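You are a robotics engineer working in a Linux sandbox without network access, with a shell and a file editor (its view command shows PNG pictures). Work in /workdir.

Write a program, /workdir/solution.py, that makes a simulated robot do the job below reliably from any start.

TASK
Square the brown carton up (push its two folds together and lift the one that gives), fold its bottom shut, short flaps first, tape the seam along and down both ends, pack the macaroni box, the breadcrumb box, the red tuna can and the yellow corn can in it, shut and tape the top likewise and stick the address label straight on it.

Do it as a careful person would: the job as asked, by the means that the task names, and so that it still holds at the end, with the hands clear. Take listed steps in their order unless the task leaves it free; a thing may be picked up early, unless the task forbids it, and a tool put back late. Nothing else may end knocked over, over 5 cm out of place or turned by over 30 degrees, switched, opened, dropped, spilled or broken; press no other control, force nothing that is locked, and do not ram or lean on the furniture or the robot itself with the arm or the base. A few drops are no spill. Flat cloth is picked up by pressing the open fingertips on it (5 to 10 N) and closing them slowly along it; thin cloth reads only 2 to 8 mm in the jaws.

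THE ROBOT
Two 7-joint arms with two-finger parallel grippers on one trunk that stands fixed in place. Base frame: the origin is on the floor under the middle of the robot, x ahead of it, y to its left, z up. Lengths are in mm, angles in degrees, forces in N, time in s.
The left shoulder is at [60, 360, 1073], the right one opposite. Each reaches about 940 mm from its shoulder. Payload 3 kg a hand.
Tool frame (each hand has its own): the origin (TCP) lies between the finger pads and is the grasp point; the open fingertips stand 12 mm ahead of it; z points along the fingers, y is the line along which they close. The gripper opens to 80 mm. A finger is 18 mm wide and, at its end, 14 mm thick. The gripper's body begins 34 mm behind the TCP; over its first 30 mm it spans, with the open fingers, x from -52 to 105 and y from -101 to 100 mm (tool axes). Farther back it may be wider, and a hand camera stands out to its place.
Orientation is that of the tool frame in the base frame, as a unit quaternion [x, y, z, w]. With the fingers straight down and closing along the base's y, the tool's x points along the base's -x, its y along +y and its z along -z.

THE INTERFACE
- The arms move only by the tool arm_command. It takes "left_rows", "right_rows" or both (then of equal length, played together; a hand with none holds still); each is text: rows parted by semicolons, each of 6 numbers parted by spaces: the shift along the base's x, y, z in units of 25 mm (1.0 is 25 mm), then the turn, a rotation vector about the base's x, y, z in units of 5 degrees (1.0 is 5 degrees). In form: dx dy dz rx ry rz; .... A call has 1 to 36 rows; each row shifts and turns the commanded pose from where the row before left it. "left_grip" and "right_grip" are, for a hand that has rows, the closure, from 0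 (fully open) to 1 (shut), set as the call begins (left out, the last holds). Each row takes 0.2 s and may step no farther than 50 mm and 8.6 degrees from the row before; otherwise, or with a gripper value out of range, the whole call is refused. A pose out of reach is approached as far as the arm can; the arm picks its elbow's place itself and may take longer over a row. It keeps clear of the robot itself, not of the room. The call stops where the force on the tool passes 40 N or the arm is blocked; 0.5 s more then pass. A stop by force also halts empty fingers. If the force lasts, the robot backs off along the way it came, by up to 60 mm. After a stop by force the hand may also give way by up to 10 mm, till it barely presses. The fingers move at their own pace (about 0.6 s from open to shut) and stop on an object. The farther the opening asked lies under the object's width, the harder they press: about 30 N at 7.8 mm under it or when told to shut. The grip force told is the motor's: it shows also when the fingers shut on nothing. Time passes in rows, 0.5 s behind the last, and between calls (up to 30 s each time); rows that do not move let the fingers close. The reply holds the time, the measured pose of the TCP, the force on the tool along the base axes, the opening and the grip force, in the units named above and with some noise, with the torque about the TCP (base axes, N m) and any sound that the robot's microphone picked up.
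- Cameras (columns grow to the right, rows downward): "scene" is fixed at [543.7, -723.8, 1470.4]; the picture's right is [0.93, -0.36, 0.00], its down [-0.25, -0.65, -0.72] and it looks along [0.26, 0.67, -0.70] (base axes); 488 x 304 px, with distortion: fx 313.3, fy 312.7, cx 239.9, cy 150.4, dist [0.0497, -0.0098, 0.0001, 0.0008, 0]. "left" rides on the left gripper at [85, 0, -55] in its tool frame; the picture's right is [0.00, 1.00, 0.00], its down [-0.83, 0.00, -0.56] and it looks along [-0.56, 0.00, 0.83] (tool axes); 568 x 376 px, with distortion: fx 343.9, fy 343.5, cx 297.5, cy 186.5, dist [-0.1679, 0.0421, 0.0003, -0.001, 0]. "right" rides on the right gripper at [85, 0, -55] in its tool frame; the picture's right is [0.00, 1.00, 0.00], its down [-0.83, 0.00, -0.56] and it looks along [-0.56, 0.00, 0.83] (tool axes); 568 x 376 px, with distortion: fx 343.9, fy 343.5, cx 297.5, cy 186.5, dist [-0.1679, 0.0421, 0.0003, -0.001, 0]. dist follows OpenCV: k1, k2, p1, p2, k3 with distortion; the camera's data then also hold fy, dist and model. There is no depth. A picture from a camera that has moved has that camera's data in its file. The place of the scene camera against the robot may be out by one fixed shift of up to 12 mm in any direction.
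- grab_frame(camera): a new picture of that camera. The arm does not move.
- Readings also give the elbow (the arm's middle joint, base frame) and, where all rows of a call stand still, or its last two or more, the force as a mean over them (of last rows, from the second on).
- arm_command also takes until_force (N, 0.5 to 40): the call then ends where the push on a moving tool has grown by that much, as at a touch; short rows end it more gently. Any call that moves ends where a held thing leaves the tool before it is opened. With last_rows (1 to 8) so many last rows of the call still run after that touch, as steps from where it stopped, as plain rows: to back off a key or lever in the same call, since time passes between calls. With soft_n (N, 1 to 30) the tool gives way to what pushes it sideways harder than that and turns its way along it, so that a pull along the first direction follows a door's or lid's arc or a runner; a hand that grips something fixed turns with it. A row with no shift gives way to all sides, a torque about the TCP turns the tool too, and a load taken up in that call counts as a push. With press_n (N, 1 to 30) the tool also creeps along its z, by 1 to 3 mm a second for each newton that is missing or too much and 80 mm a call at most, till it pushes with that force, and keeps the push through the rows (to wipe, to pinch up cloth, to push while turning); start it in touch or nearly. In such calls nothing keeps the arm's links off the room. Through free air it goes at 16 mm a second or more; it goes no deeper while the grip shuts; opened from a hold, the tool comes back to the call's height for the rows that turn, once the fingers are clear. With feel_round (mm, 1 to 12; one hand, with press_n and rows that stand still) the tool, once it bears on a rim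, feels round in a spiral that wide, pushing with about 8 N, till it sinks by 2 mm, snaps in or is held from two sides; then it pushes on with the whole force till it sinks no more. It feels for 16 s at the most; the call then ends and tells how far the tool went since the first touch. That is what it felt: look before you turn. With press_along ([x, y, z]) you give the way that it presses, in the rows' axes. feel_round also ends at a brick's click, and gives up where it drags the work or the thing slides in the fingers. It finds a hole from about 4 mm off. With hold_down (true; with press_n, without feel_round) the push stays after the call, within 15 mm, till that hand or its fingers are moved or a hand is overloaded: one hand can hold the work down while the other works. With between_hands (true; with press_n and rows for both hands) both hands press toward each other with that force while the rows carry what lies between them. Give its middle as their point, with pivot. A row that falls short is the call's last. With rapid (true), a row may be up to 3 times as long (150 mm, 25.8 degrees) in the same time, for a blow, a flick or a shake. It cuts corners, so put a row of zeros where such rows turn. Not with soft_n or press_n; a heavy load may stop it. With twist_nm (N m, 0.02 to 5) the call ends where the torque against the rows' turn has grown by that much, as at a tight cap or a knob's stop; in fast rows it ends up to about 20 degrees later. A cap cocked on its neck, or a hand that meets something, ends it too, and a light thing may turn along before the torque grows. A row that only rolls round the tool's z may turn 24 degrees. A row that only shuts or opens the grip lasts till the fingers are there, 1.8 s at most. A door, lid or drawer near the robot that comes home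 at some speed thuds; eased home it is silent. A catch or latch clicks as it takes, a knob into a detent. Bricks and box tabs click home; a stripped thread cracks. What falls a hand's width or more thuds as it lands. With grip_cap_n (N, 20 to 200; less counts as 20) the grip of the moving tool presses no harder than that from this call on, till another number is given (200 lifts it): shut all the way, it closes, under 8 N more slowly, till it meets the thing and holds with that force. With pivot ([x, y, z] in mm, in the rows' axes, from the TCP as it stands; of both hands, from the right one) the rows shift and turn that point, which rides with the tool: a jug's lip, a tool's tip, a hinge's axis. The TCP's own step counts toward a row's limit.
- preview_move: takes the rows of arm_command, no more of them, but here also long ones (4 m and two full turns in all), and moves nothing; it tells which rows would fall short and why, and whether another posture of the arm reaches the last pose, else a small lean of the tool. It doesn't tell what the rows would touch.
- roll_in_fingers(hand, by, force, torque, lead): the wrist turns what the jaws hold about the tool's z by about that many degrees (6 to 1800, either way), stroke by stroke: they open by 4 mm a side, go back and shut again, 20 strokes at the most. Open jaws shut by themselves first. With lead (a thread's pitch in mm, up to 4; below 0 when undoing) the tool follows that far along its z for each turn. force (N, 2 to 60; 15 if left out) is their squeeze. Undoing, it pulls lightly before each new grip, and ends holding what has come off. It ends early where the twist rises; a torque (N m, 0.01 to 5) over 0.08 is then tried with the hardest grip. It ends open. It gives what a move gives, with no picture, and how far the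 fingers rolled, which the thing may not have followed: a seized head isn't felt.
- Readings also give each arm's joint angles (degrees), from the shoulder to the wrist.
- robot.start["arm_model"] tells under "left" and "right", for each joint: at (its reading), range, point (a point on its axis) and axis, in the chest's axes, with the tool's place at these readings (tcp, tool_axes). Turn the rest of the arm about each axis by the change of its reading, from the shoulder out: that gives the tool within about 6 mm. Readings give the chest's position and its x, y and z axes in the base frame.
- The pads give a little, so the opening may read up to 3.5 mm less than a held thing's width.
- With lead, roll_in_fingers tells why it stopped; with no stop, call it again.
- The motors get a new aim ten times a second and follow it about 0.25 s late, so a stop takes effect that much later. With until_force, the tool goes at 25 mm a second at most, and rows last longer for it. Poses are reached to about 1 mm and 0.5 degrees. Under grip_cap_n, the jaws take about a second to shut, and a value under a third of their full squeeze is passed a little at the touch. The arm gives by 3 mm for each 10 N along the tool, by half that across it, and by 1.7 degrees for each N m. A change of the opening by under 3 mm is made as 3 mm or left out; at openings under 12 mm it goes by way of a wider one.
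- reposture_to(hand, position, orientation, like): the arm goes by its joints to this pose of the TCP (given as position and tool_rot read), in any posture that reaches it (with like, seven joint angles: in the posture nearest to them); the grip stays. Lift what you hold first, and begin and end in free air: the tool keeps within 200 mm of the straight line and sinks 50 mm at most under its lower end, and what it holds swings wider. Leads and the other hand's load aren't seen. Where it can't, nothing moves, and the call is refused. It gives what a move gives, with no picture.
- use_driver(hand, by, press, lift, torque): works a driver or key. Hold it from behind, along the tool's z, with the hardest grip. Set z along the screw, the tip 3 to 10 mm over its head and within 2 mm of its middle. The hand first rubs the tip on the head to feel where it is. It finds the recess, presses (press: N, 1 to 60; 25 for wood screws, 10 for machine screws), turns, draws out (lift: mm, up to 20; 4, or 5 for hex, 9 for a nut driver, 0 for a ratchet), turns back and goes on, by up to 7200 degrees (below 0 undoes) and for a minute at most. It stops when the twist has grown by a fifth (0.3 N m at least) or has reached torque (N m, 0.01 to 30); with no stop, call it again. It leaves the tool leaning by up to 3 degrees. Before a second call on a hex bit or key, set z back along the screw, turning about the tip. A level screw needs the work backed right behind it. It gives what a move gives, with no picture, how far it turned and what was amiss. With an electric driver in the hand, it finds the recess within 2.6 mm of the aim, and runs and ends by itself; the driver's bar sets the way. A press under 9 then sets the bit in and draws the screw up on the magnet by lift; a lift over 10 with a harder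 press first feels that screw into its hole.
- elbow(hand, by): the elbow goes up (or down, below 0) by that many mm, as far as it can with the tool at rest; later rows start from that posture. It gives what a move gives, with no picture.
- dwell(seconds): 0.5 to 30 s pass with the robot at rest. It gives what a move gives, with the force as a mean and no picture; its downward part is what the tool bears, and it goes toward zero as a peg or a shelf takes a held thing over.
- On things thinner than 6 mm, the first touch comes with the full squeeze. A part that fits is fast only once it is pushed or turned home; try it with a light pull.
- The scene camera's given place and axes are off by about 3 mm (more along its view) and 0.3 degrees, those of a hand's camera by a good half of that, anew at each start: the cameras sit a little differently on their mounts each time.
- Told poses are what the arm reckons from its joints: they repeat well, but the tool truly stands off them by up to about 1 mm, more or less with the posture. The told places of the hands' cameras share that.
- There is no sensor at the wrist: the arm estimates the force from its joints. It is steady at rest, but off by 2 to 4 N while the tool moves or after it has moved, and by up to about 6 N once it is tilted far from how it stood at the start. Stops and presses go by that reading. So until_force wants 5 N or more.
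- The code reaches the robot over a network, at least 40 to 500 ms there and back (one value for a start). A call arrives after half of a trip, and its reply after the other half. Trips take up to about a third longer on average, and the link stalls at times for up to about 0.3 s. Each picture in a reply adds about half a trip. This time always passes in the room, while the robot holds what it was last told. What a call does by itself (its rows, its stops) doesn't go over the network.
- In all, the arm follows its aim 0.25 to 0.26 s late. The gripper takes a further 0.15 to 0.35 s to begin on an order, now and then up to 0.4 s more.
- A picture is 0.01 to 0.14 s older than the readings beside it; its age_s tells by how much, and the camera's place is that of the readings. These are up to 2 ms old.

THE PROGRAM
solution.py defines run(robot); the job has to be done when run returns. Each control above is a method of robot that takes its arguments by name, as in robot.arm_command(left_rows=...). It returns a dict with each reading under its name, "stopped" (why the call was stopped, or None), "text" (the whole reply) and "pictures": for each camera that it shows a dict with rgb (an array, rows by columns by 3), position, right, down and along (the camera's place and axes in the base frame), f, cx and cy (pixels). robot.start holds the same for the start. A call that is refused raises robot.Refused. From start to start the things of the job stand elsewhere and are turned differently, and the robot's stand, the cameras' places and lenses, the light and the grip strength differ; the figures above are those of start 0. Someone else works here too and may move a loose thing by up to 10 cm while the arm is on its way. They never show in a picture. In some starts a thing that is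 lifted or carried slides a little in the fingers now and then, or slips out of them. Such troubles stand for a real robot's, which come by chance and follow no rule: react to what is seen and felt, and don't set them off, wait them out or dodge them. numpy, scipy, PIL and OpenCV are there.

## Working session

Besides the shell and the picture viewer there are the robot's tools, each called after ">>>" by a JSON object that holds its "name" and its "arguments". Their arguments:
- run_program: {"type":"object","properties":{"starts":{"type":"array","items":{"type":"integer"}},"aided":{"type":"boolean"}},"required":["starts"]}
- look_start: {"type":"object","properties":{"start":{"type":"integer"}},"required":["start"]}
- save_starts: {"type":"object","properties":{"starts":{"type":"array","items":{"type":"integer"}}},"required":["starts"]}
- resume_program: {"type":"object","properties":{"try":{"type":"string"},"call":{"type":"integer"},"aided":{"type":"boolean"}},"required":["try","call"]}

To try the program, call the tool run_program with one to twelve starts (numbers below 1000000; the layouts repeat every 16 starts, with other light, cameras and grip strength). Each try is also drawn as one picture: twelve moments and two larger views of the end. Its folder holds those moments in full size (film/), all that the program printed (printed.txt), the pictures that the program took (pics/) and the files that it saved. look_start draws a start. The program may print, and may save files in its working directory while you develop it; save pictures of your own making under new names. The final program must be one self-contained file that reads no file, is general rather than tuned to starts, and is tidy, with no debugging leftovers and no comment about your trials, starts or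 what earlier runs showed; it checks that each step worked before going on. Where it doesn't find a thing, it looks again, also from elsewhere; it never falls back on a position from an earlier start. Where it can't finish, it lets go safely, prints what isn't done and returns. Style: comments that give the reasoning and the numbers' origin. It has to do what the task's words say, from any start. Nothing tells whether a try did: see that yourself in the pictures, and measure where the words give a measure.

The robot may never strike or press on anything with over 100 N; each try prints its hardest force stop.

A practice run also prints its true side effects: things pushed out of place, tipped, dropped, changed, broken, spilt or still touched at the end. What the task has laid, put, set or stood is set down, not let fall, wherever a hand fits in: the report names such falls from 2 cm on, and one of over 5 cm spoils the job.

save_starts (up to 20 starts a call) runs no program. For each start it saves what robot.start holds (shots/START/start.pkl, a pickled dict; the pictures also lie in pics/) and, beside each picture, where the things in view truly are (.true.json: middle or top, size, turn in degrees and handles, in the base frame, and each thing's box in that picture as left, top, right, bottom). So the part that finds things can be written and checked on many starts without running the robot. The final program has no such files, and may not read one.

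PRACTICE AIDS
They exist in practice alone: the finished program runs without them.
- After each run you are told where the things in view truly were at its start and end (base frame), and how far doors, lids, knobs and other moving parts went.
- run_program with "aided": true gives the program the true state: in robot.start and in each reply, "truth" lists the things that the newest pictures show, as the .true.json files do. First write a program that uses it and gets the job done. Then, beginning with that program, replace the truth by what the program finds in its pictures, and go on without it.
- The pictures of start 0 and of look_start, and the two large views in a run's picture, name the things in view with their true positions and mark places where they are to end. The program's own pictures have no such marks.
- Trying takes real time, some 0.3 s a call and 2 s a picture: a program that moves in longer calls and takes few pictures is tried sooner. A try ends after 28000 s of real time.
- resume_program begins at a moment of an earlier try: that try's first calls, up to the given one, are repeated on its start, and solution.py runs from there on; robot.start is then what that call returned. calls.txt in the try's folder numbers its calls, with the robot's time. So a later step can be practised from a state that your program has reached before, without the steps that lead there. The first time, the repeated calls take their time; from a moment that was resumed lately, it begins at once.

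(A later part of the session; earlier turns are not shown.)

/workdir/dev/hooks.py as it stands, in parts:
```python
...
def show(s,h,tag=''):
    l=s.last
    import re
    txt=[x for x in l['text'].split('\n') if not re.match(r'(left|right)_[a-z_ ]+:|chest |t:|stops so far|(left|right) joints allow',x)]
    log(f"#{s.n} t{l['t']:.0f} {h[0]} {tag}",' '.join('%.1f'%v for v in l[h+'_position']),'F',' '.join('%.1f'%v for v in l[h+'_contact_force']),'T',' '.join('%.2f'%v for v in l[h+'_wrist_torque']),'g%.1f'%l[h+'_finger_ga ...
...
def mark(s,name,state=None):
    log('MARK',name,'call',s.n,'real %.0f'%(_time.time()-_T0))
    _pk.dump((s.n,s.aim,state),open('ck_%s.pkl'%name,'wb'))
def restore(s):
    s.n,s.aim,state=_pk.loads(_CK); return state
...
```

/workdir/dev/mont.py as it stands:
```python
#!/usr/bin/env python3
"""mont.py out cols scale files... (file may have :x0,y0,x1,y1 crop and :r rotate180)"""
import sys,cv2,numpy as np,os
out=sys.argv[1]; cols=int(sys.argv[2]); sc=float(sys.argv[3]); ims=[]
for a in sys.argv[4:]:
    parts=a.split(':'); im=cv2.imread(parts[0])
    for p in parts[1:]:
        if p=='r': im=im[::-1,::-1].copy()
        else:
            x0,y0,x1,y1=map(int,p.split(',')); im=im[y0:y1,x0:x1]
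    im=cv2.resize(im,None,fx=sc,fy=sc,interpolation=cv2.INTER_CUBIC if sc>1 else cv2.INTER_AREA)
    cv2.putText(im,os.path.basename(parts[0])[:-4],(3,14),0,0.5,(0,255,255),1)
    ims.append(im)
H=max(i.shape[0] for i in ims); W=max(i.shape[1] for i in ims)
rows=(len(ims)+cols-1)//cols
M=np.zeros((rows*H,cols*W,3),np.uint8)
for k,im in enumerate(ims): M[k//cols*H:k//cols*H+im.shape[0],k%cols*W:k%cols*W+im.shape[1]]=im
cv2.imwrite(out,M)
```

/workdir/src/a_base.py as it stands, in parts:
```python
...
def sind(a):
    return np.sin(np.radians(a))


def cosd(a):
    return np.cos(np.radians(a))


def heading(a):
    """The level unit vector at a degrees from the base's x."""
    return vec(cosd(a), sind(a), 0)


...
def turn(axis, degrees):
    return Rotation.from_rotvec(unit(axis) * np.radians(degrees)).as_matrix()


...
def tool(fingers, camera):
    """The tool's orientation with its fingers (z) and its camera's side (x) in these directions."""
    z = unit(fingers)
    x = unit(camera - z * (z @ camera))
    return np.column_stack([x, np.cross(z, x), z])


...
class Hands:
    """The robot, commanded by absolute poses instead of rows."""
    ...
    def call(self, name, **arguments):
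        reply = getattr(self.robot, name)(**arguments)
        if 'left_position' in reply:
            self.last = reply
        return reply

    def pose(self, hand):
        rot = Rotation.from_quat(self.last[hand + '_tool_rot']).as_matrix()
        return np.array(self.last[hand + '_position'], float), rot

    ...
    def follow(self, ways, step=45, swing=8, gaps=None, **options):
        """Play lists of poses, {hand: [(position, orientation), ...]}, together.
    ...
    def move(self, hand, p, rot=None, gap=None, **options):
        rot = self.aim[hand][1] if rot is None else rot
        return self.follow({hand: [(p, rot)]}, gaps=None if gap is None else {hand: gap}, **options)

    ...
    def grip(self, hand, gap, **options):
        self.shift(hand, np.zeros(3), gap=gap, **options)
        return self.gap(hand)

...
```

>>> {"name": "resume_program", "arguments": {"try": "016_start11", "call": 72, "aided": true}}

```text
start 11: the program ran to its end; ended at 209 s after 30 calls; force stops 0; side effects: none; picture: runs/019_start11/film.png
truly, at the start (base frame, mm): brown carton middle [723.0, -125.0, 752.0], turned -90.0 degrees; macaroni box middle [917.0, -98.0, 770.0], turned 162.0 degrees; brown carton inside top [678.0, -125.0, 828.0], turned -90.0 degrees; breadcrumb box middle [922.0, -239.0, 767.0], turned 145.0 degrees; red tuna can middle [578.0, 109.0, 769.0], turned 2.0 degrees; yellow corn can middle [645.0, 199.0, 771.0], turned 38.0 degrees; address label middle [848.0, 145.0, 825.0], turned -90.0 degrees; brown carton back bottom flap middle [634.0, -275.0, 761.0], turned to 0.0 degrees (shut 90.0, open 0.0); brown carton back wall middle [723.0, -275.0, 761.0], turned to 178.0 degrees (shut 90.0, open 0.0); brown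 carton front bottom flap middle [634.0, -125.0, 752.0], turned to 0.0 degrees (shut 90.0, open 0.0); brown carton left bottom flap middle [638.0, -90.0, 758.0], turned to 0.0 degrees (shut 90.0, open 0.0); brown carton back top flap middle [812.0, -275.0, 761.0], turned to 0.0 degrees (shut 90.0, open 0.0); brown carton left wall middle [723.0, -90.0, 758.0], turned to 2.0 degrees (shut 90.0, open 0.0); red tape gun middle [747.0, -496.0, 779.0], turned 10.0 degrees; brown carton front top flap middle [812.0, -125.0, 752.0], turned to 0.0 degrees (shut 90.0, open 0.0); label feeder middle [874.0, 145.0, 787.0], turned -90.0 degrees
truly, at the end (base frame, mm): brown carton middle [668.0, -200.0, 876.0], turned 0.0 degrees; macaroni box middle [917.0, -98.0, 770.0], turned 162.0 degrees; brown carton inside top [668.0, -123.0, 921.0], turned 0.0 degrees; breadcrumb box middle [922.0, -239.0, 767.0], turned 145.0 degrees; red tuna can middle [578.0, 109.0, 769.0], turned 2.0 degrees; yellow corn can middle [645.0, 199.0, 771.0], turned 38.0 degrees; address label middle [848.0, 145.0, 825.0], turned -90.0 degrees; brown carton front bottom flap middle [668.0, -221.0, 958.0], turned to -34.8 degrees (shut 90.0, open 0.0); brown carton back bottom flap middle [672.0, -46.0, 965.0], turned to 0.8 degrees (shut 90.0, open 0.0); brown carton back wall middle [672.0, -46.0, 876.0], turned to 91.5 degrees (shut 90.0, open 0.0); brown carton left bottom flap middle [595.0, -123.0, 932.0], turned to 76.9 degrees (shut 90.0, open 0.0); brown carton right bottom flap middle [744.0, -122.0, 932.0], turned to 77.1 degrees (shut 90.0, open 0.0); brown carton front top flap middle [668.0, -200.0, 788.0], turned to -0.3 degrees (shut 90.0, open 0.0); brown carton left wall middle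 [558.0, -122.0, 876.0], turned to 88.5 degrees (shut 90.0, open 0.0); brown carton right wall middle [782.0, -123.0, 876.0], turned to 88.5 degrees (shut 90.0, open 0.0); brown carton left top flap middle [558.0, -122.0, 792.0], turned to -0.0 degrees (shut 90.0, open 0.0)
truly, parts that move: brown carton back bottom flap turns from 90 (shut) to 0 (open) degrees: 0 at the start, -62.6 to 12.1 on the way, 0.8 at the end; brown carton back wall turns from 90 (shut) to 0 (open) degrees: 178 at the start, 90.2 to 178 on the way, 91.5 at the end; brown carton front bottom flap turns from 90 (shut) to 0 (open) degrees: 0 at the start, -64.8 to 0 on the way, -34.8 at the end; brown carton left bottom flap turns from 90 (shut) to 0 (open) degrees: 0 at the start, 0 to 77 on the way, 76.9 at the end; brown carton back top flap turns from 90 (shut) to 0 (open) degrees: 0 at the start, 0 to 0.4 on the way, 0.1 at the end; brown carton left wall turns from 90 (shut) to 0 (open) degrees: 2 at the start, 2 to 89.8 on the way, 88.5 at the end; brown carton front top flap turns from 90 (shut) to 0 (open) degrees: 0 at the start, -0.5 to 0.6 on the way, -0.3 at the end; brown carton right bottom flap turns from 90 (shut) to 0 (open) degrees: 77.1 at the start, 77 to 77.6 on the way, 77.1 at the end
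```

```bash
cd /workdir; R=$(dev/last); grep -v pic $R/log.txt | cut -c1-200 | sed 's/ T .* g/ g/'
```

```text
#73 t163 l e1.8/0.5 671.2 9.3 1093.2 F -0.5 0.8 -2.6 g50.0 q 53 23 -37 96 65 65 79 
#73 t163 r e1.2/0.2 669.1 -265.9 1091.9 F -0.6 0.9 0.7 g50.0 q -12 12 9 104 45 72 69 
#74 t170 l e1.5/0.3 670.8 -67.9 999.3 F -0.2 0.8 -0.3 g50.0 q 24 37 12 76 0 62 -55 
#74 t170 r e1.0/0.3 669.0 -187.7 998.2 F 0.3 -1.1 0.6 g50.0 q -9 19 25 106 0 53 -75 
#75 t171 l e2.3/0.3 670.4 -52.1 998.4 F 0.7 -4.6 -2.2 g50.0 q 23 35 12 79 0 60 -56 
#75 t171 r e1.6/0.3 668.9 -204.7 996.8 F 0.1 3.0 0.5 g50.0 q -10 18 24 107 0 53 -76 
   TRUTH back b -9; front b -9; left b 77; right b 77
#77 t172 l e3.5/0.4 670.1 -43.2 996.7 F 0.6 -7.7 -0.3 g50.0 q 22 34 12 81 0 59 -57 
#77 t172 r e2.6/0.2 669.3 -213.1 994.9 F -0.3 5.4 1.1 g50.2 q -10 18 24 108 0 53 -77 
   TRUTH back b -17; front b -18; left b 77; right b 77
#79 t173 l e4.5/0.4 670.3 -25.6 988.2 F -0.7 -6.0 2.1 g50.0 q 21 33 12 85 0 57 -58 
#79 t173 r e2.4/0.2 669.2 -231.4 986.1 F -0.5 5.8 4.8 g50.0 q -12 18 24 109 0 52 -79 
   TRUTH back b -37; front b -38; left b 77; right b 77
#81 t175 l e3.9/0.4 670.8 -8.8 968.3 F -2.1 -3.7 2.6 g50.2 q 19 33 12 88 0 54 -60 
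#81 t175 r e1.7/0.3 669.5 -248.3 966.3 F 0.7 2.3 5.5 g50.2 q -13 19 23 110 0 49 -81 
   TRUTH back b -62; front b -65; left b 77; right b 77
#84 t180 l e0.7/0.3 670.6 -30.1 1070.4 F 0.3 0.2 -1.3 g50.0 q 21 30 13 77 0 68 -57 
#84 t180 r e1.6/0.3 669.2 -226.0 1068.8 F 0.1 -0.4 -1.2 g50.0 q -12 13 24 103 2 63 -79 
   TRUTH back W 93@[674, -52, 876]; back b -34; back t 0; brown carton [668, -206, 876] y0 t90; front b -35; front t 1; left W 87@[559, -129, 876]; left b 77; right W 87@[783, -128, 876]; right b 77
MARK flared call 85 real 31
#86 t186 l e1.8/0.2 671.5 56.3 1038.4 F 2.1 1.1 -6.4 g50.0 q 3 26 9 105 87 71 49 
#86 t186 r e1.5/0.1 669.0 -313.0 1036.8 F -1.4 0.2 2.4 g50.0 q -25 27 12 103 68 90 48 
#87 t188 l e2.1/0.1 671.0 25.5 973.6 F 1.5 0.6 -4.6 g50.0 q 5 33 11 103 89 68 44 
#87 t188 r e1.2/0.1 669.6 -217.8 911.8 F -2.7 1.0 1.8 g50.0 q -18 39 15 105 73 78 38 
#88 t190 l e1.8/0.2 671.7 -24.5 994.6 F 3.1 3.9 -4.2 g50.0 q 9 33 11 99 91 64 47 
   TRUTH back b -9; front b -35; left b 77; right b 77
#90 t193 r  669.0 -218.2 912.0 F -3.3 -1.3 1.6 g50.0 q -18 38 15 105 72 78 38 
#91 t194 l e2.4/0.1 671.0 10.2 980.8 F 1.8 1.0 -5.2 g50.0 q 7 33 10 102 90 67 45 
   TRUTH back W 92@[673, -46, 876]; back b -21; brown carton [667, -200, 876] y0 t90; front b -35; front t -0; left W 88@[558, -123, 876]; left b 77; left t -0; right W 88@[782, -123, 876]; right b 77
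#93 t197 l e1.6/0.1 670.8 -40.4 996.8 F 2.0 4.5 -4.6 g50.0 q 10 34 12 98 91 63 47 
   TRUTH back b 2; front b -35; left b 77; right b 77
#95 t200 r  669.0 -218.4 911.7 F -3.1 -1.8 0.9 g50.0 q -18 38 15 105 73 78 38 
#96 t202 l e2.7/0.2 670.4 10.0 981.3 F 2.3 0.6 -5.5 g50.0 q 6 33 11 102 90 67 45 
   TRUTH back W 92@[673, -47, 876]; back b -9; brown carton [667, -201, 876] y0 t90; front b -35; front t -0; left W 88@[558, -124, 876]; left b 77; left t -0; right W 88@[782, -124, 876]; right b 77
#98 t204 l e1.5/0.2 670.6 -52.2 995.7 F 0.6 6.9 -4.0 g50.2 q 11 35 13 97 91 61 48 
   TRUTH back b 12; front b -35; left b 77; right b 78
#100 t208 r  669.9 -220.3 911.9 F -1.1 -4.4 2.0 g50.2 q -18 38 15 105 73 78 38 
#101 t209 l e2.1/0.3 670.9 10.4 980.0 F 1.5 2.8 -3.6 g50.0 q 6 33 11 102 90 67 45 
   TRUTH back W 92@[672, -46, 876]; back b 1; brown carton [668, -200, 876] y0 t90; front b -35; front t -0; left W 88@[558, -122, 876]; left b 77; left t -0; right W 88@[782, -123, 876]; right b 77
MARK unflared call 102 real 80
```

```bash
cd /workdir; cat > dev/f8.py <<'E'
DOWN=tool(-Z,-X)
SIDE={L:1,R:-1}
def side_tool(h,pitch): return tool(vec(0,-SIDE[h]*cosd(pitch),-sind(pitch)),Z)
def run(robot):
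    b=Hands(robot); restore(b)
    c=vec(670,-123,927)
    def P(h,u,w,p,x=0):
        rot=side_tool(h,p)
        return c+vec(x,SIDE[h]*(75-u),w)-12*rot[:,2]+9*rot[:,0],rot
    def A(w,s=-3): return P(R,75+s,w,55,4)
    rb=turn(Y,-55)@DOWN
    def B(l,w): return c+vec(-93,l,w)-12*rb[:,2]-9*rb[:,0],rb
    def T(a,pre,back=0): r=75-pre-back; return B(75+1.75*cosd(a)-r*sind(a),r*cosd(a)+3.5*sind(a))
    b.follow({R:[P(R,-80,-25,10),P(R,-80,130,30),A(130)],L:[P(L,-80,130,30),(B(100,130)[0],DOWN),B(77,100)]},gaps={L:0,R:80})
    b.follow({R:[A(45)],L:[T(0,-5)]})
    b.follow({R:[A(-1)],L:[T(0,7)]},step=10); pic(b,'scene','carton')
    b.follow({L:[T(a,np.interp(a,[15,40],[7,3])) for a in range(4,25,4)]},step=6); pic(b,'scene','carton')
    b.follow({L:[T(a,np.interp(a,[15,40],[7,3])) for a in range(28,53,4)]},step=6); pic(b,'scene','carton')
    b.follow({R:[A(40,-12),A(120,-22)]},step=20)
    b.follow({L:[T(65,3,6),T(80,3,14),B(22,-4)]},step=8); pic(b,'scene','carton')
    b.follow({R:[P(R,-90,130,30,-40),P(R,-65,42,14,-40)]},gaps={R:40})
    b.follow({R:[P(R,-40,50,14,-40),P(R,-5,58,14,-40),P(R,16,50,18,-40),P(R,30,27,22,-40),P(R,34,12,22,-40),P(R,34,-2,22,-40)]},step=8); pic(b,'scene','carton')
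    b.call('dwell',seconds=3)
    b.follow({R:[P(R,30,30,22,-40),P(R,-20,70,22,-40)],L:[B(28,35),B(28,70)]},step=15); pic(b,'scene','carton')
    mark(b,'long')
    rot=turn(Y,-40)@DOWN
    def H(w): return c+vec(-85,0,w)-12*rot[:,2]-9*rot[:,0],rot
    b.follow({R:[(vec(640,-400,1000),side_tool(R,50))],L:[H(70)]},gaps={L:80})
    b.follow({L:[H(30)]})
    b.follow({L:[H(-6)]},step=8); pic(b,'scene','carton')
    mark(b,'hold')
    gx=heading(10); Hd=vec(658,-530,779)+gx*48; rg=tool(-Z,-gx)
    b.follow({R:[(Hd+Z*150,rg),(Hd,rg)]},gaps={R:60}); b.grip(R,0)
    b.move(R,Hd+Z*200,rg,step=25)
    def gun(x,z,beta):
        rot=tool(Y,vec(-cosd(beta),0,sind(beta))); return c+vec(x,0,z)-rot@vec(-188,-34,0),rot
    b.follow({R:[(vec(660,-400,1100),rg),gun(100,60,70),gun(140,40,80),gun(140,-60,86)]})
    mark(b,'gun')
    b.follow({R:[gun(115,-60,86)]},until_force=6,step=3); pic(b,R,'carton')
    p,rot=b.pose(R); x=(p+rot@vec(-188,-34,0)-c)[0]; log('roller x',x)
    b.follow({R:[gun(x-5,-60,86)]},step=3); show(b,L)
    b.follow({R:[gun(x-5,-30,86)]},step=6); show(b,L)
    b.follow({R:[gun(x-5,0,86)]},step=6); show(b,L)
    b.follow({R:[gun(x-12+8*cosd(a),2+8*sind(a),86) for a in (30,60,90)]},step=6); show(b,L)
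    b.follow({R:[gun(60,10,80)]},step=8); show(b,L)
    b.follow({R:[gun(0,10,75)]},step=8); show(b,L); pic(b,'scene','carton'); pic(b,R)
    mark(b,'half')
E
dev/b f8.py 19 unflared
```

```text
019_start11 MARK unflared call 102 real 80
```

>>> {"name": "resume_program", "arguments": {"try": "019_start11", "call": 102, "aided": true}}

```text
start 11: the program ran to its end; ended at 270 s after 35 calls; force stops 0; side effects: kit carton back is still touched; kit tape gun is still touched; kit carton back bottom is still touched; kit carton front bottom is still touched; picture: runs/020_start11/film.png
truly, at the start (base frame, mm): brown carton middle [723.0, -125.0, 752.0], turned -90.0 degrees; macaroni box middle [917.0, -98.0, 770.0], turned 162.0 degrees; brown carton inside top [678.0, -125.0, 828.0], turned -90.0 degrees; breadcrumb box middle [922.0, -239.0, 767.0], turned 145.0 degrees; red tuna can middle [578.0, 109.0, 769.0], turned 2.0 degrees; yellow corn can middle [645.0, 199.0, 771.0], turned 38.0 degrees; address label middle [848.0, 145.0, 825.0], turned -90.0 degrees; brown carton back bottom flap middle [634.0, -275.0, 761.0], turned to 0.0 degrees (shut 90.0, open 0.0); brown carton back wall middle [723.0, -275.0, 761.0], turned to 178.0 degrees (shut 90.0, open 0.0); brown carton front bottom flap middle [634.0, -125.0, 752.0], turned to 0.0 degrees (shut 90.0, open 0.0); brown carton left bottom flap middle [638.0, -90.0, 758.0], turned to 0.0 degrees (shut 90.0, open 0.0); brown carton back top flap middle [812.0, -275.0, 761.0], turned to 0.0 degrees (shut 90.0, open 0.0); brown carton left wall middle [723.0, -90.0, 758.0], turned to 2.0 degrees (shut 90.0, open 0.0); red tape gun middle [747.0, -496.0, 779.0], turned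 10.0 degrees; brown carton front top flap middle [812.0, -125.0, 752.0], turned to 0.0 degrees (shut 90.0, open 0.0); label feeder middle [874.0, 145.0, 787.0], turned -90.0 degrees
truly, at the end (base frame, mm): brown carton middle [685.0, -217.0, 883.0], turned 22.0 degrees; macaroni box middle [917.0, -98.0, 770.0], turned 162.0 degrees; brown carton inside top [654.0, -148.0, 928.0], turned 22.0 degrees; breadcrumb box middle [922.0, -239.0, 767.0], turned 145.0 degrees; red tuna can middle [578.0, 109.0, 769.0], turned 2.0 degrees; yellow corn can middle [645.0, 199.0, 771.0], turned 38.0 degrees; address label middle [848.0, 145.0, 825.0], turned -90.0 degrees; brown carton left bottom flap middle [582.0, -175.0, 924.0], turned to 88.9 degrees (shut 90.0, open 0.0); brown carton back bottom flap middle [631.0, -111.0, 951.0], turned to 62.8 degrees (shut 90.0, open 0.0); red tape gun middle [700.0, -118.0, 1095.0], turned 13.0 degrees; brown carton back wall middle [623.0, -77.0, 883.0], turned to 88.0 degrees (shut 90.0, open 0.0); brown carton left wall middle [551.0, -188.0, 874.0], turned to 92.0 degrees (shut 90.0, open 0.0); brown carton front bottom flap middle [669.0, -192.0, 957.0], turned to 51.1 degrees (shut 90.0, open 0.0); brown carton right bottom flap middle [720.0, -123.0, 936.0], turned to 88.6 degrees (shut 90.0, open 0.0); brown carton left top flap middle [557.0, -185.0, 789.0], turned to -0.4 degrees (shut 90.0, open 0.0); brown carton back top flap middle [631.0, -76.0, 795.0], turned to 3.7 degrees (shut 90.0, open 0.0)
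truly, parts that move: brown carton back bottom flap turns from 90 (shut) to 0 (open) degrees: 0 at the start, -62.6 to 90.3 on the way, 62.8 at the end; brown carton back wall turns from 90 (shut) to 0 (open) degrees: 178 at the start, 88 to 178 on the way, 88 at the end; brown carton front bottom flap turns from 90 (shut) to 0 (open) degrees: 0 at the start, -64.8 to 56.4 on the way, 51.1 at the end; brown carton left bottom flap turns from 90 (shut) to 0 (open) degrees: 0 at the start, 0 to 90.3 on the way, 88.9 at the end; brown carton back top flap turns from 90 (shut) to 0 (open) degrees: 0 at the start, 0 to 16.9 on the way, 3.7 at the end; brown carton left wall turns from 90 (shut) to 0 (open) degrees: 2 at the start, 2 to 92 on the way, 92 at the end; brown carton front top flap turns from 90 (shut) to 0 (open) degrees: 0 at the start, -0.3 to 0 on the way, -0.3 at the end; brown carton right bottom flap turns from 90 (shut) to 0 (open) degrees: 77.1 at the start, 77 to 90 on the way, 88.6 at the end
```

```bash
cd /workdir; R=$(dev/last); grep -v pic $R/log.txt | cut -c1-220 | sed 's/ T .* g/ g/; s/; [a-z]* t -\?[0-9]//g'; cd $R/pics;  python3 ../../../dev/mont.py /tmp/m.png 2 1.2 $(ls *right.png | tail -1) $(ls *scene.png | tail -1)
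```

```text
#103 t215 r e1.1/0.5 673.0 -125.0 1071.8 F -0.5 -0.9 0.6 g80.0 q 0 15 14 103 36 57 84 
#103 t215 l e1.9/0.3 572.7 -47.8 1040.8 F 0.4 -1.0 -1.9 g0.0 q 45 10 -3 119 -84 32 111 
#104 t216 r e0.9/0.6 673.2 -125.2 987.1 F -1.7 -1.3 1.5 g80.0 q 0 21 14 107 39 49 78 
#104 t216 l e1.1/0.3 572.6 -47.3 1021.4 F -0.1 -1.2 -1.2 g0.0 q 45 12 -3 119 -87 32 114 
#105 t217 r e0.7/0.6 673.6 -125.0 941.2 F 0.0 0.0 2.7 g80.0 q 1 25 15 108 40 45 74 
#105 t217 l e7.4/0.5 573.2 -48.5 1016.3 F -0.8 -0.8 13.7 g0.0 q 45 13 -3 119 -88 32 116 
   TRUTH back W 92@[672, -46, 876]; back b 1; brown carton [668, -200, 876] y0 t90; front b -35; left W 88@[558, -122, 876]; left b 90; right W 88@[781, -123, 876]; right b 89
#107 t219 l e5.0/0.3 572.9 -77.0 1010.5 F 0.6 -1.2 6.0 g0.0 q 49 16 -5 115 -85 33 114 
   TRUTH back W 91@[672, -46, 876]; back b 24; brown carton [668, -199, 877] y0 t90; front b -35; left W 89@[558, -122, 876]; left b 90; right W 89@[781, -123, 877]; right b 89
#109 t221 l e2.9/0.3 573.2 -104.9 990.8 F 0.3 -0.6 3.0 g0.0 q 50 21 -4 111 -84 35 116 
   TRUTH back W 92@[672, -46, 876]; back b 49; brown carton [668, -200, 876] y0 t90; front b -35; left W 88@[558, -122, 876]; left b 90; right W 88@[782, -123, 876]; right b 89
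#111 t224 r e0.9/0.4 673.5 -144.6 1061.3 F -0.3 0.2 1.5 g80.0 q 0 15 13 104 37 58 82 
#112 t226 l e4.2/0.5 572.8 -103.5 940.6 F -0.5 -3.5 5.9 g0.0 q 88 36 -49 111 -70 15 118 
   TRUTH back W 92@[672, -27, 874]; back b 904; brown carton [666, -180, 877] y-1 t91; front b -35; left W 88@[557, -102, 875]; left b 90; right W 88@[781, -105, 876]; right b 90
#114 t228 r e1.2/0.8 629.3 -271.5 981.0 F -2.0 0.1 2.4 g40.0 q -21 24 12 114 69 83 41 
#115 t233 r e12.0/1.0 631.0 -173.4 949.7 F -3.5 -6.0 32.0 g40.0 q -12 24 15 116 73 67 42 
   TRUTH back W 92@[672, -22, 873]; back b 907; brown carton [666, -176, 876] y-1 t91; front b 47; left W 88@[557, -98, 875]; left b 90; right W 88@[781, -100, 875]; right b 90
#118 t239 r e1.2/0.3 629.1 -225.8 1009.0 F -1.8 0.0 0.4 g40.0 q -16 17 13 117 68 74 47 
#118 t239 l e1.0/0.3 572.6 -95.9 1010.8 F -0.4 -0.4 -3.2 g0.0 q 89 25 -49 114 -66 21 108 
   TRUTH back W 92@[668, -18, 876]; back b 53; brown carton [665, -172, 876] y1 t90; front b 20; left W 88@[555, -98, 876]; left b 88; right W 88@[778, -93, 876]; right b 89
MARK long call 119 real 211
#120 t241 r e0.8/0.3 639.4 -400.2 999.5 F 0.1 1.2 0.4 g40.0 q -18 16 3 110 40 70 55 
#120 t241 l e0.8/0.2 584.4 -123.8 1012.0 F -1.0 -1.1 -0.9 g79.7 q 72 25 -30 106 -36 27 76 
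#121 t241 l e1.3/0.4 584.8 -123.7 972.9 F -2.0 -0.3 -2.0 g79.7 q 72 29 -31 107 -37 23 80 
#122 t243 l e6.3/1.7 583.4 -125.6 941.7 F -5.6 -0.1 8.3 g79.8 q 72 32 -31 107 -38 18 83 
   TRUTH back W 93@[654, -77, 885]; back b 58; brown carton [677, -228, 872] y11 t85; front b 56; left W 87@[556, -174, 878]; left b 89; right W 87@[776, -131, 879]; right b 89
MARK hold call 123 real 220
#124 t248 r e1.1/0.2 705.3 -521.4 777.9 F 1.1 -1.2 0.5 g60.0 q -17 44 3 98 -4 37 -21 
#125 t249 r e1.3/0.2 704.6 -521.1 778.1 F 0.6 -1.5 0.6 g21.8 q -17 44 3 98 -4 37 -21 
#126 t251 r e2.3/0.6 704.2 -522.0 977.0 F 0.0 -0.8 -4.6 g21.8 q -18 25 4 97 -2 57 -22 
#127 t257 r e1.9/0.5 830.7 -122.9 1055.0 F -1.8 -0.6 -1.6 g21.8 q -8 57 20 59 76 80 61 
MARK gun call 127 real 258
#128 t260 r e1.9/1.5 806.6 -122.6 1055.2 F 1.1 0.3 -1.3 g21.8 q -10 51 21 69 77 79 55 
   TRUTH back W 93@[655, -77, 884]; back b 58; brown carton [679, -229, 872] y11 t86; front b 56; left W 87@[557, -175, 878]; left b 90; right b 89
roller x 120.6022696318654
#130 t260 r e1.3/1.5 806.7 -122.3 1055.9 F 0.7 0.1 -1.3 g21.8 q -10 51 21 69 77 79 56 
#130 t260 l  583.8 -124.9 940.4 F -3.5 1.3 6.6 g79.7 q 72 32 -31 107 -38 19 83 
#131 t262 r e1.9/1.2 807.1 -122.4 1085.3 F 0.3 -0.9 -1.9 g21.8 q -10 49 21 69 77 79 58 
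#131 t262 l  583.7 -125.0 940.4 F -3.4 1.4 6.3 g79.7 q 72 32 -31 107 -38 19 83 
#132 t264 r e1.7/1.4 807.1 -122.3 1115.5 F 0.2 0.3 -1.1 g21.8 q -10 47 21 69 77 79 60 
#132 t264 l  583.7 -125.0 940.2 F -3.7 1.5 6.6 g79.7 q 72 32 -31 107 -38 19 83 
#133 t265 r e0.9/0.9 799.6 -122.7 1126.1 F -0.1 0.2 0.6 g21.8 q -11 45 22 71 77 79 61 
#133 t265 l  583.7 -124.7 940.1 F -3.6 1.9 6.6 g79.8 q 72 32 -31 107 -38 19 83 
#134 t268 r e2.8/2.5 732.8 -122.0 1126.3 F 5.7 2.9 -1.0 g23.8 q -15 32 24 92 82 79 45 
#134 t268 l  580.9 -127.2 939.6 F -7.5 -1.8 3.9 g79.7 q 73 32 -32 107 -39 18 83 
#135 t270 r e3.3/3.4 656.1 -121.7 1125.1 F 10.1 4.9 -3.2 g29.0 q -19 19 25 110 87 81 33 
#135 t270 l  577.6 -130.6 942.3 F -15.0 -4.4 9.3 g80.0 q 73 32 -31 107 -39 19 83 
   TRUTH back W 88@[623, -77, 883]; back b 63; brown carton [685, -217, 883] y22 t90; front b 51; left W 92@[551, -188, 874]; left b 89; right b 89
   TRUTH back W 88@[623, -77, 883]; back b 63; brown carton [685, -217, 883] y22 t90; front b 51; left W 92@[551, -188, 874]; left b 89; right b 89
MARK half call 137 real 302
```

View /tmp/m.png

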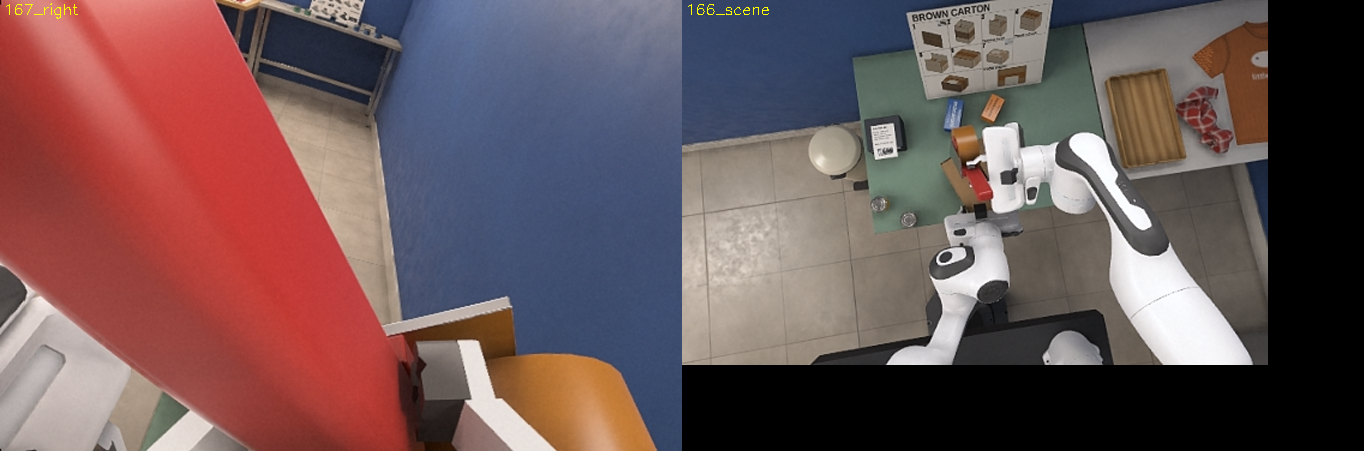

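```bash
cd /workdir; ls; ls dev src runs; cat src/a_base.py
```

```text
dev
pics
runs
shots
solution.py
src
start0
dev:
b
cam.py
e1.py
e10.py
e2.py
e3.py
e4.py
e5.py
e6.py
e7.py
e8.py
e9.py
f1.py
f2.py
f3.py
f4.py
f5.py
f6.py
f7.py
f8.py
hooks.py
kin.py
last
lay.py
lib0.py
lib1.py
mont.py
tab.py

runs:
002_start0
003_start11
004_start11
005_start11
006_start11
007_start11
008_start11
009_start11
010_start11
011_start11
012_start11
012_start27
013_start11
014_start11
015_start11
016_start11
017_start11
018_start11
019_start11
020_start11

src:
a_base.py
import numpy as np
import cv2
from scipy.spatial.transform import Rotation

X, Y, Z = np.eye(3)
L, R = 'left', 'right'


def vec(*a):
    return np.array(a, float)


def unit(v):
    v = np.asarray(v, float)
    return v / np.linalg.norm(v)


def sind(a):
    return np.sin(np.radians(a))


def cosd(a):
    return np.cos(np.radians(a))


def heading(a):
    """The level unit vector at a degrees from the base's x."""
    return vec(cosd(a), sind(a), 0)


def azimuth(v):
    return np.degrees(np.arctan2(v[1], v[0]))


def turn(axis, degrees):
    return Rotation.from_rotvec(unit(axis) * np.radians(degrees)).as_matrix()


def turn_between(a, b):
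    """The rotation vector, in degrees, that takes orientation a to b."""
    return np.degrees(Rotation.from_matrix(b @ a.T).as_rotvec())


def tool(fingers, camera):
    """The tool's orientation with its fingers (z) and its camera's side (x) in these directions."""
    z = unit(fingers)
    x = unit(camera - z * (z @ camera))
    return np.column_stack([x, np.cross(z, x), z])


class Trouble(Exception):
    """A step could not be done."""


class Arm:
    """Kinematics of one arm, from the model that the robot gives."""

    def __init__(self, start, hand):
        model = start['arm_model'][hand]
        chest = np.array(start['chest position'])
        self.at = np.array(model['at'], float)
        self.low, self.high = (np.array(model['range'], float) + [4, -4]).T
        self.low[3] = max(self.low[3], 30)      # short of the stretched elbow
        self.points = np.array(model['point']) + chest
        self.axes = np.array([unit(a) for a in model['axis']])
        self.tcp = np.array(model['tcp']) + chest
        self.rot = Rotation.from_matrix(np.array(model['tool_axes']).T).as_matrix()

    def forward(self, q):
        steps = Rotation.from_rotvec(self.axes * np.radians(q - self.at)[:, None]).as_matrix()
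        rot, shift, points, axes = np.eye(3), np.zeros(3), [], []
        for point, axis, step in zip(self.points, self.axes, steps):
            points.append(rot @ point + shift)
            axes.append(rot @ axis)
            shift = shift + rot @ (point - step @ point)
            rot = rot @ step
        return rot @ self.tcp + shift, rot @ self.rot, np.array(points), np.array(axes)

    def solve(self, p, rot, q):
        """Joint angles for a pose, searched from q, and how far (mm) they miss it."""
        q = np.clip(np.array(q, float), self.low, self.high)
        for _ in range(40):
            here, here_rot, points, axes = self.forward(q)
            error = np.r_[(p - here) / 300, np.radians(turn_between(here_rot, rot))]
            if np.linalg.norm(error) < 1e-3:
                break
            jacobian = np.vstack([np.cross(axes, here - points).T / 300, axes.T])
            free = np.ones(7)
            for _ in range(3):
                j = jacobian * free
                dq = np.degrees(j.T @ np.linalg.solve(j @ j.T + 1e-3 * np.eye(6), error))
                held = ((q <= self.low) & (dq < 0)) | ((q >= self.high) & (dq > 0))
                if not held.any():
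                    break
                free[held] = 0
            q = np.clip(q + dq * min(1, 20 / max(1e-9, abs(dq).max())), self.low, self.high)
        return q, 300 * np.linalg.norm(error)


class Hands:
    """The robot, commanded by absolute poses instead of rows."""

    def __init__(self, robot):
        self.robot = robot
        self.last = robot.start
        self.arms = {h: Arm(robot.start, h) for h in (L, R)}
        self.aim = {h: self.pose(h) for h in (L, R)}

    def call(self, name, **arguments):
        reply = getattr(self.robot, name)(**arguments)
        if 'left_position' in reply:
            self.last = reply
        return reply

    def pose(self, hand):
        rot = Rotation.from_quat(self.last[hand + '_tool_rot']).as_matrix()
        return np.array(self.last[hand + '_position'], float), rot

    def force(self, hand):
        return np.array(self.last[hand + '_contact_force'], float)

    def gap(self, hand):
        return self.last[hand + '_finger_gap']

    def joints(self, hand):
        return np.array(self.last[hand + '_joint angles'], float)

    def follow(self, ways, step=45, swing=8, gaps=None, **options):
        """Play lists of poses, {hand: [(position, orientation), ...]}, together.

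        step (mm) and swing (degrees) are the most per row of 0.2 s. Returns why it stopped, or None.
        """
        rows, ends = {h: [] for h in ways}, {h: [] for h in ways}
        at = {h: self.aim[h] for h in ways}
        for i in range(max(len(way) for way in ways.values())):
            legs = {}
            for h, way in ways.items():
                p, rot = way[min(i, len(way) - 1)]
                legs[h] = (p - at[h][0], turn_between(at[h][1], rot))
            n = max(max(np.linalg.norm(d) / step, np.linalg.norm(r) / swing) for d, r in legs.values())
            n = max(1, int(np.ceil(n - 1e-6)))
            for h, (d, r) in legs.items():
                for _ in range(n):
                    rows[h].append(' '.join('%.4f' % v for v in np.r_[d / n / 25, r / n / 5]))
                    at[h] = (at[h][0] + d / n, Rotation.from_rotvec(np.radians(r / n)).as_matrix() @ at[h][1])
                    ends[h].append(at[h])
        for h, gap in (gaps or {}).items():
            options[h + '_grip'] = 1 - gap / 80
        count = len(next(iter(rows.values())))
        for first in range(0, count, 36):
            reply = self.call('arm_command', **{h + '_rows': '; '.join(rows[h][first:first + 36]) for h in ways},
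                              **options)
            for h in ways:
                self.aim[h] = ends[h][min(first + 36, count) - 1]
            stopped = reply['stopped']
            if not stopped and 'press_n' not in options and self.fell_short(reply, ways):
                stopped = 'fell short'
            if stopped or 'press_n' in options:
                # The robot then takes the pose that it has got to as the commanded one.
                self.aim = {h: self.pose(h) for h in (L, R)}
            if stopped:
                return stopped
        return None

    def fell_short(self, reply, hands):
        """Whether a hand is farther off its aim than a push of 40 N could bend the arm."""
        return any(np.linalg.norm(self.pose(h)[0] - self.aim[h][0]) > 25 or
                   np.linalg.norm(turn_between(self.pose(h)[1], self.aim[h][1])) > 10 for h in hands)

    def move(self, hand, p, rot=None, gap=None, **options):
        rot = self.aim[hand][1] if rot is None else rot
        return self.follow({hand: [(p, rot)]}, gaps=None if gap is None else {hand: gap}, **options)

    def shift(self, hand, by, **options):
        return self.move(hand, self.aim[hand][0] + by, **options)

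    def grip(self, hand, gap, **options):
        self.shift(hand, np.zeros(3), gap=gap, **options)
        return self.gap(hand)

    def look(self, camera):
        return self.call('grab_frame', camera=camera)['pictures'][camera]
```

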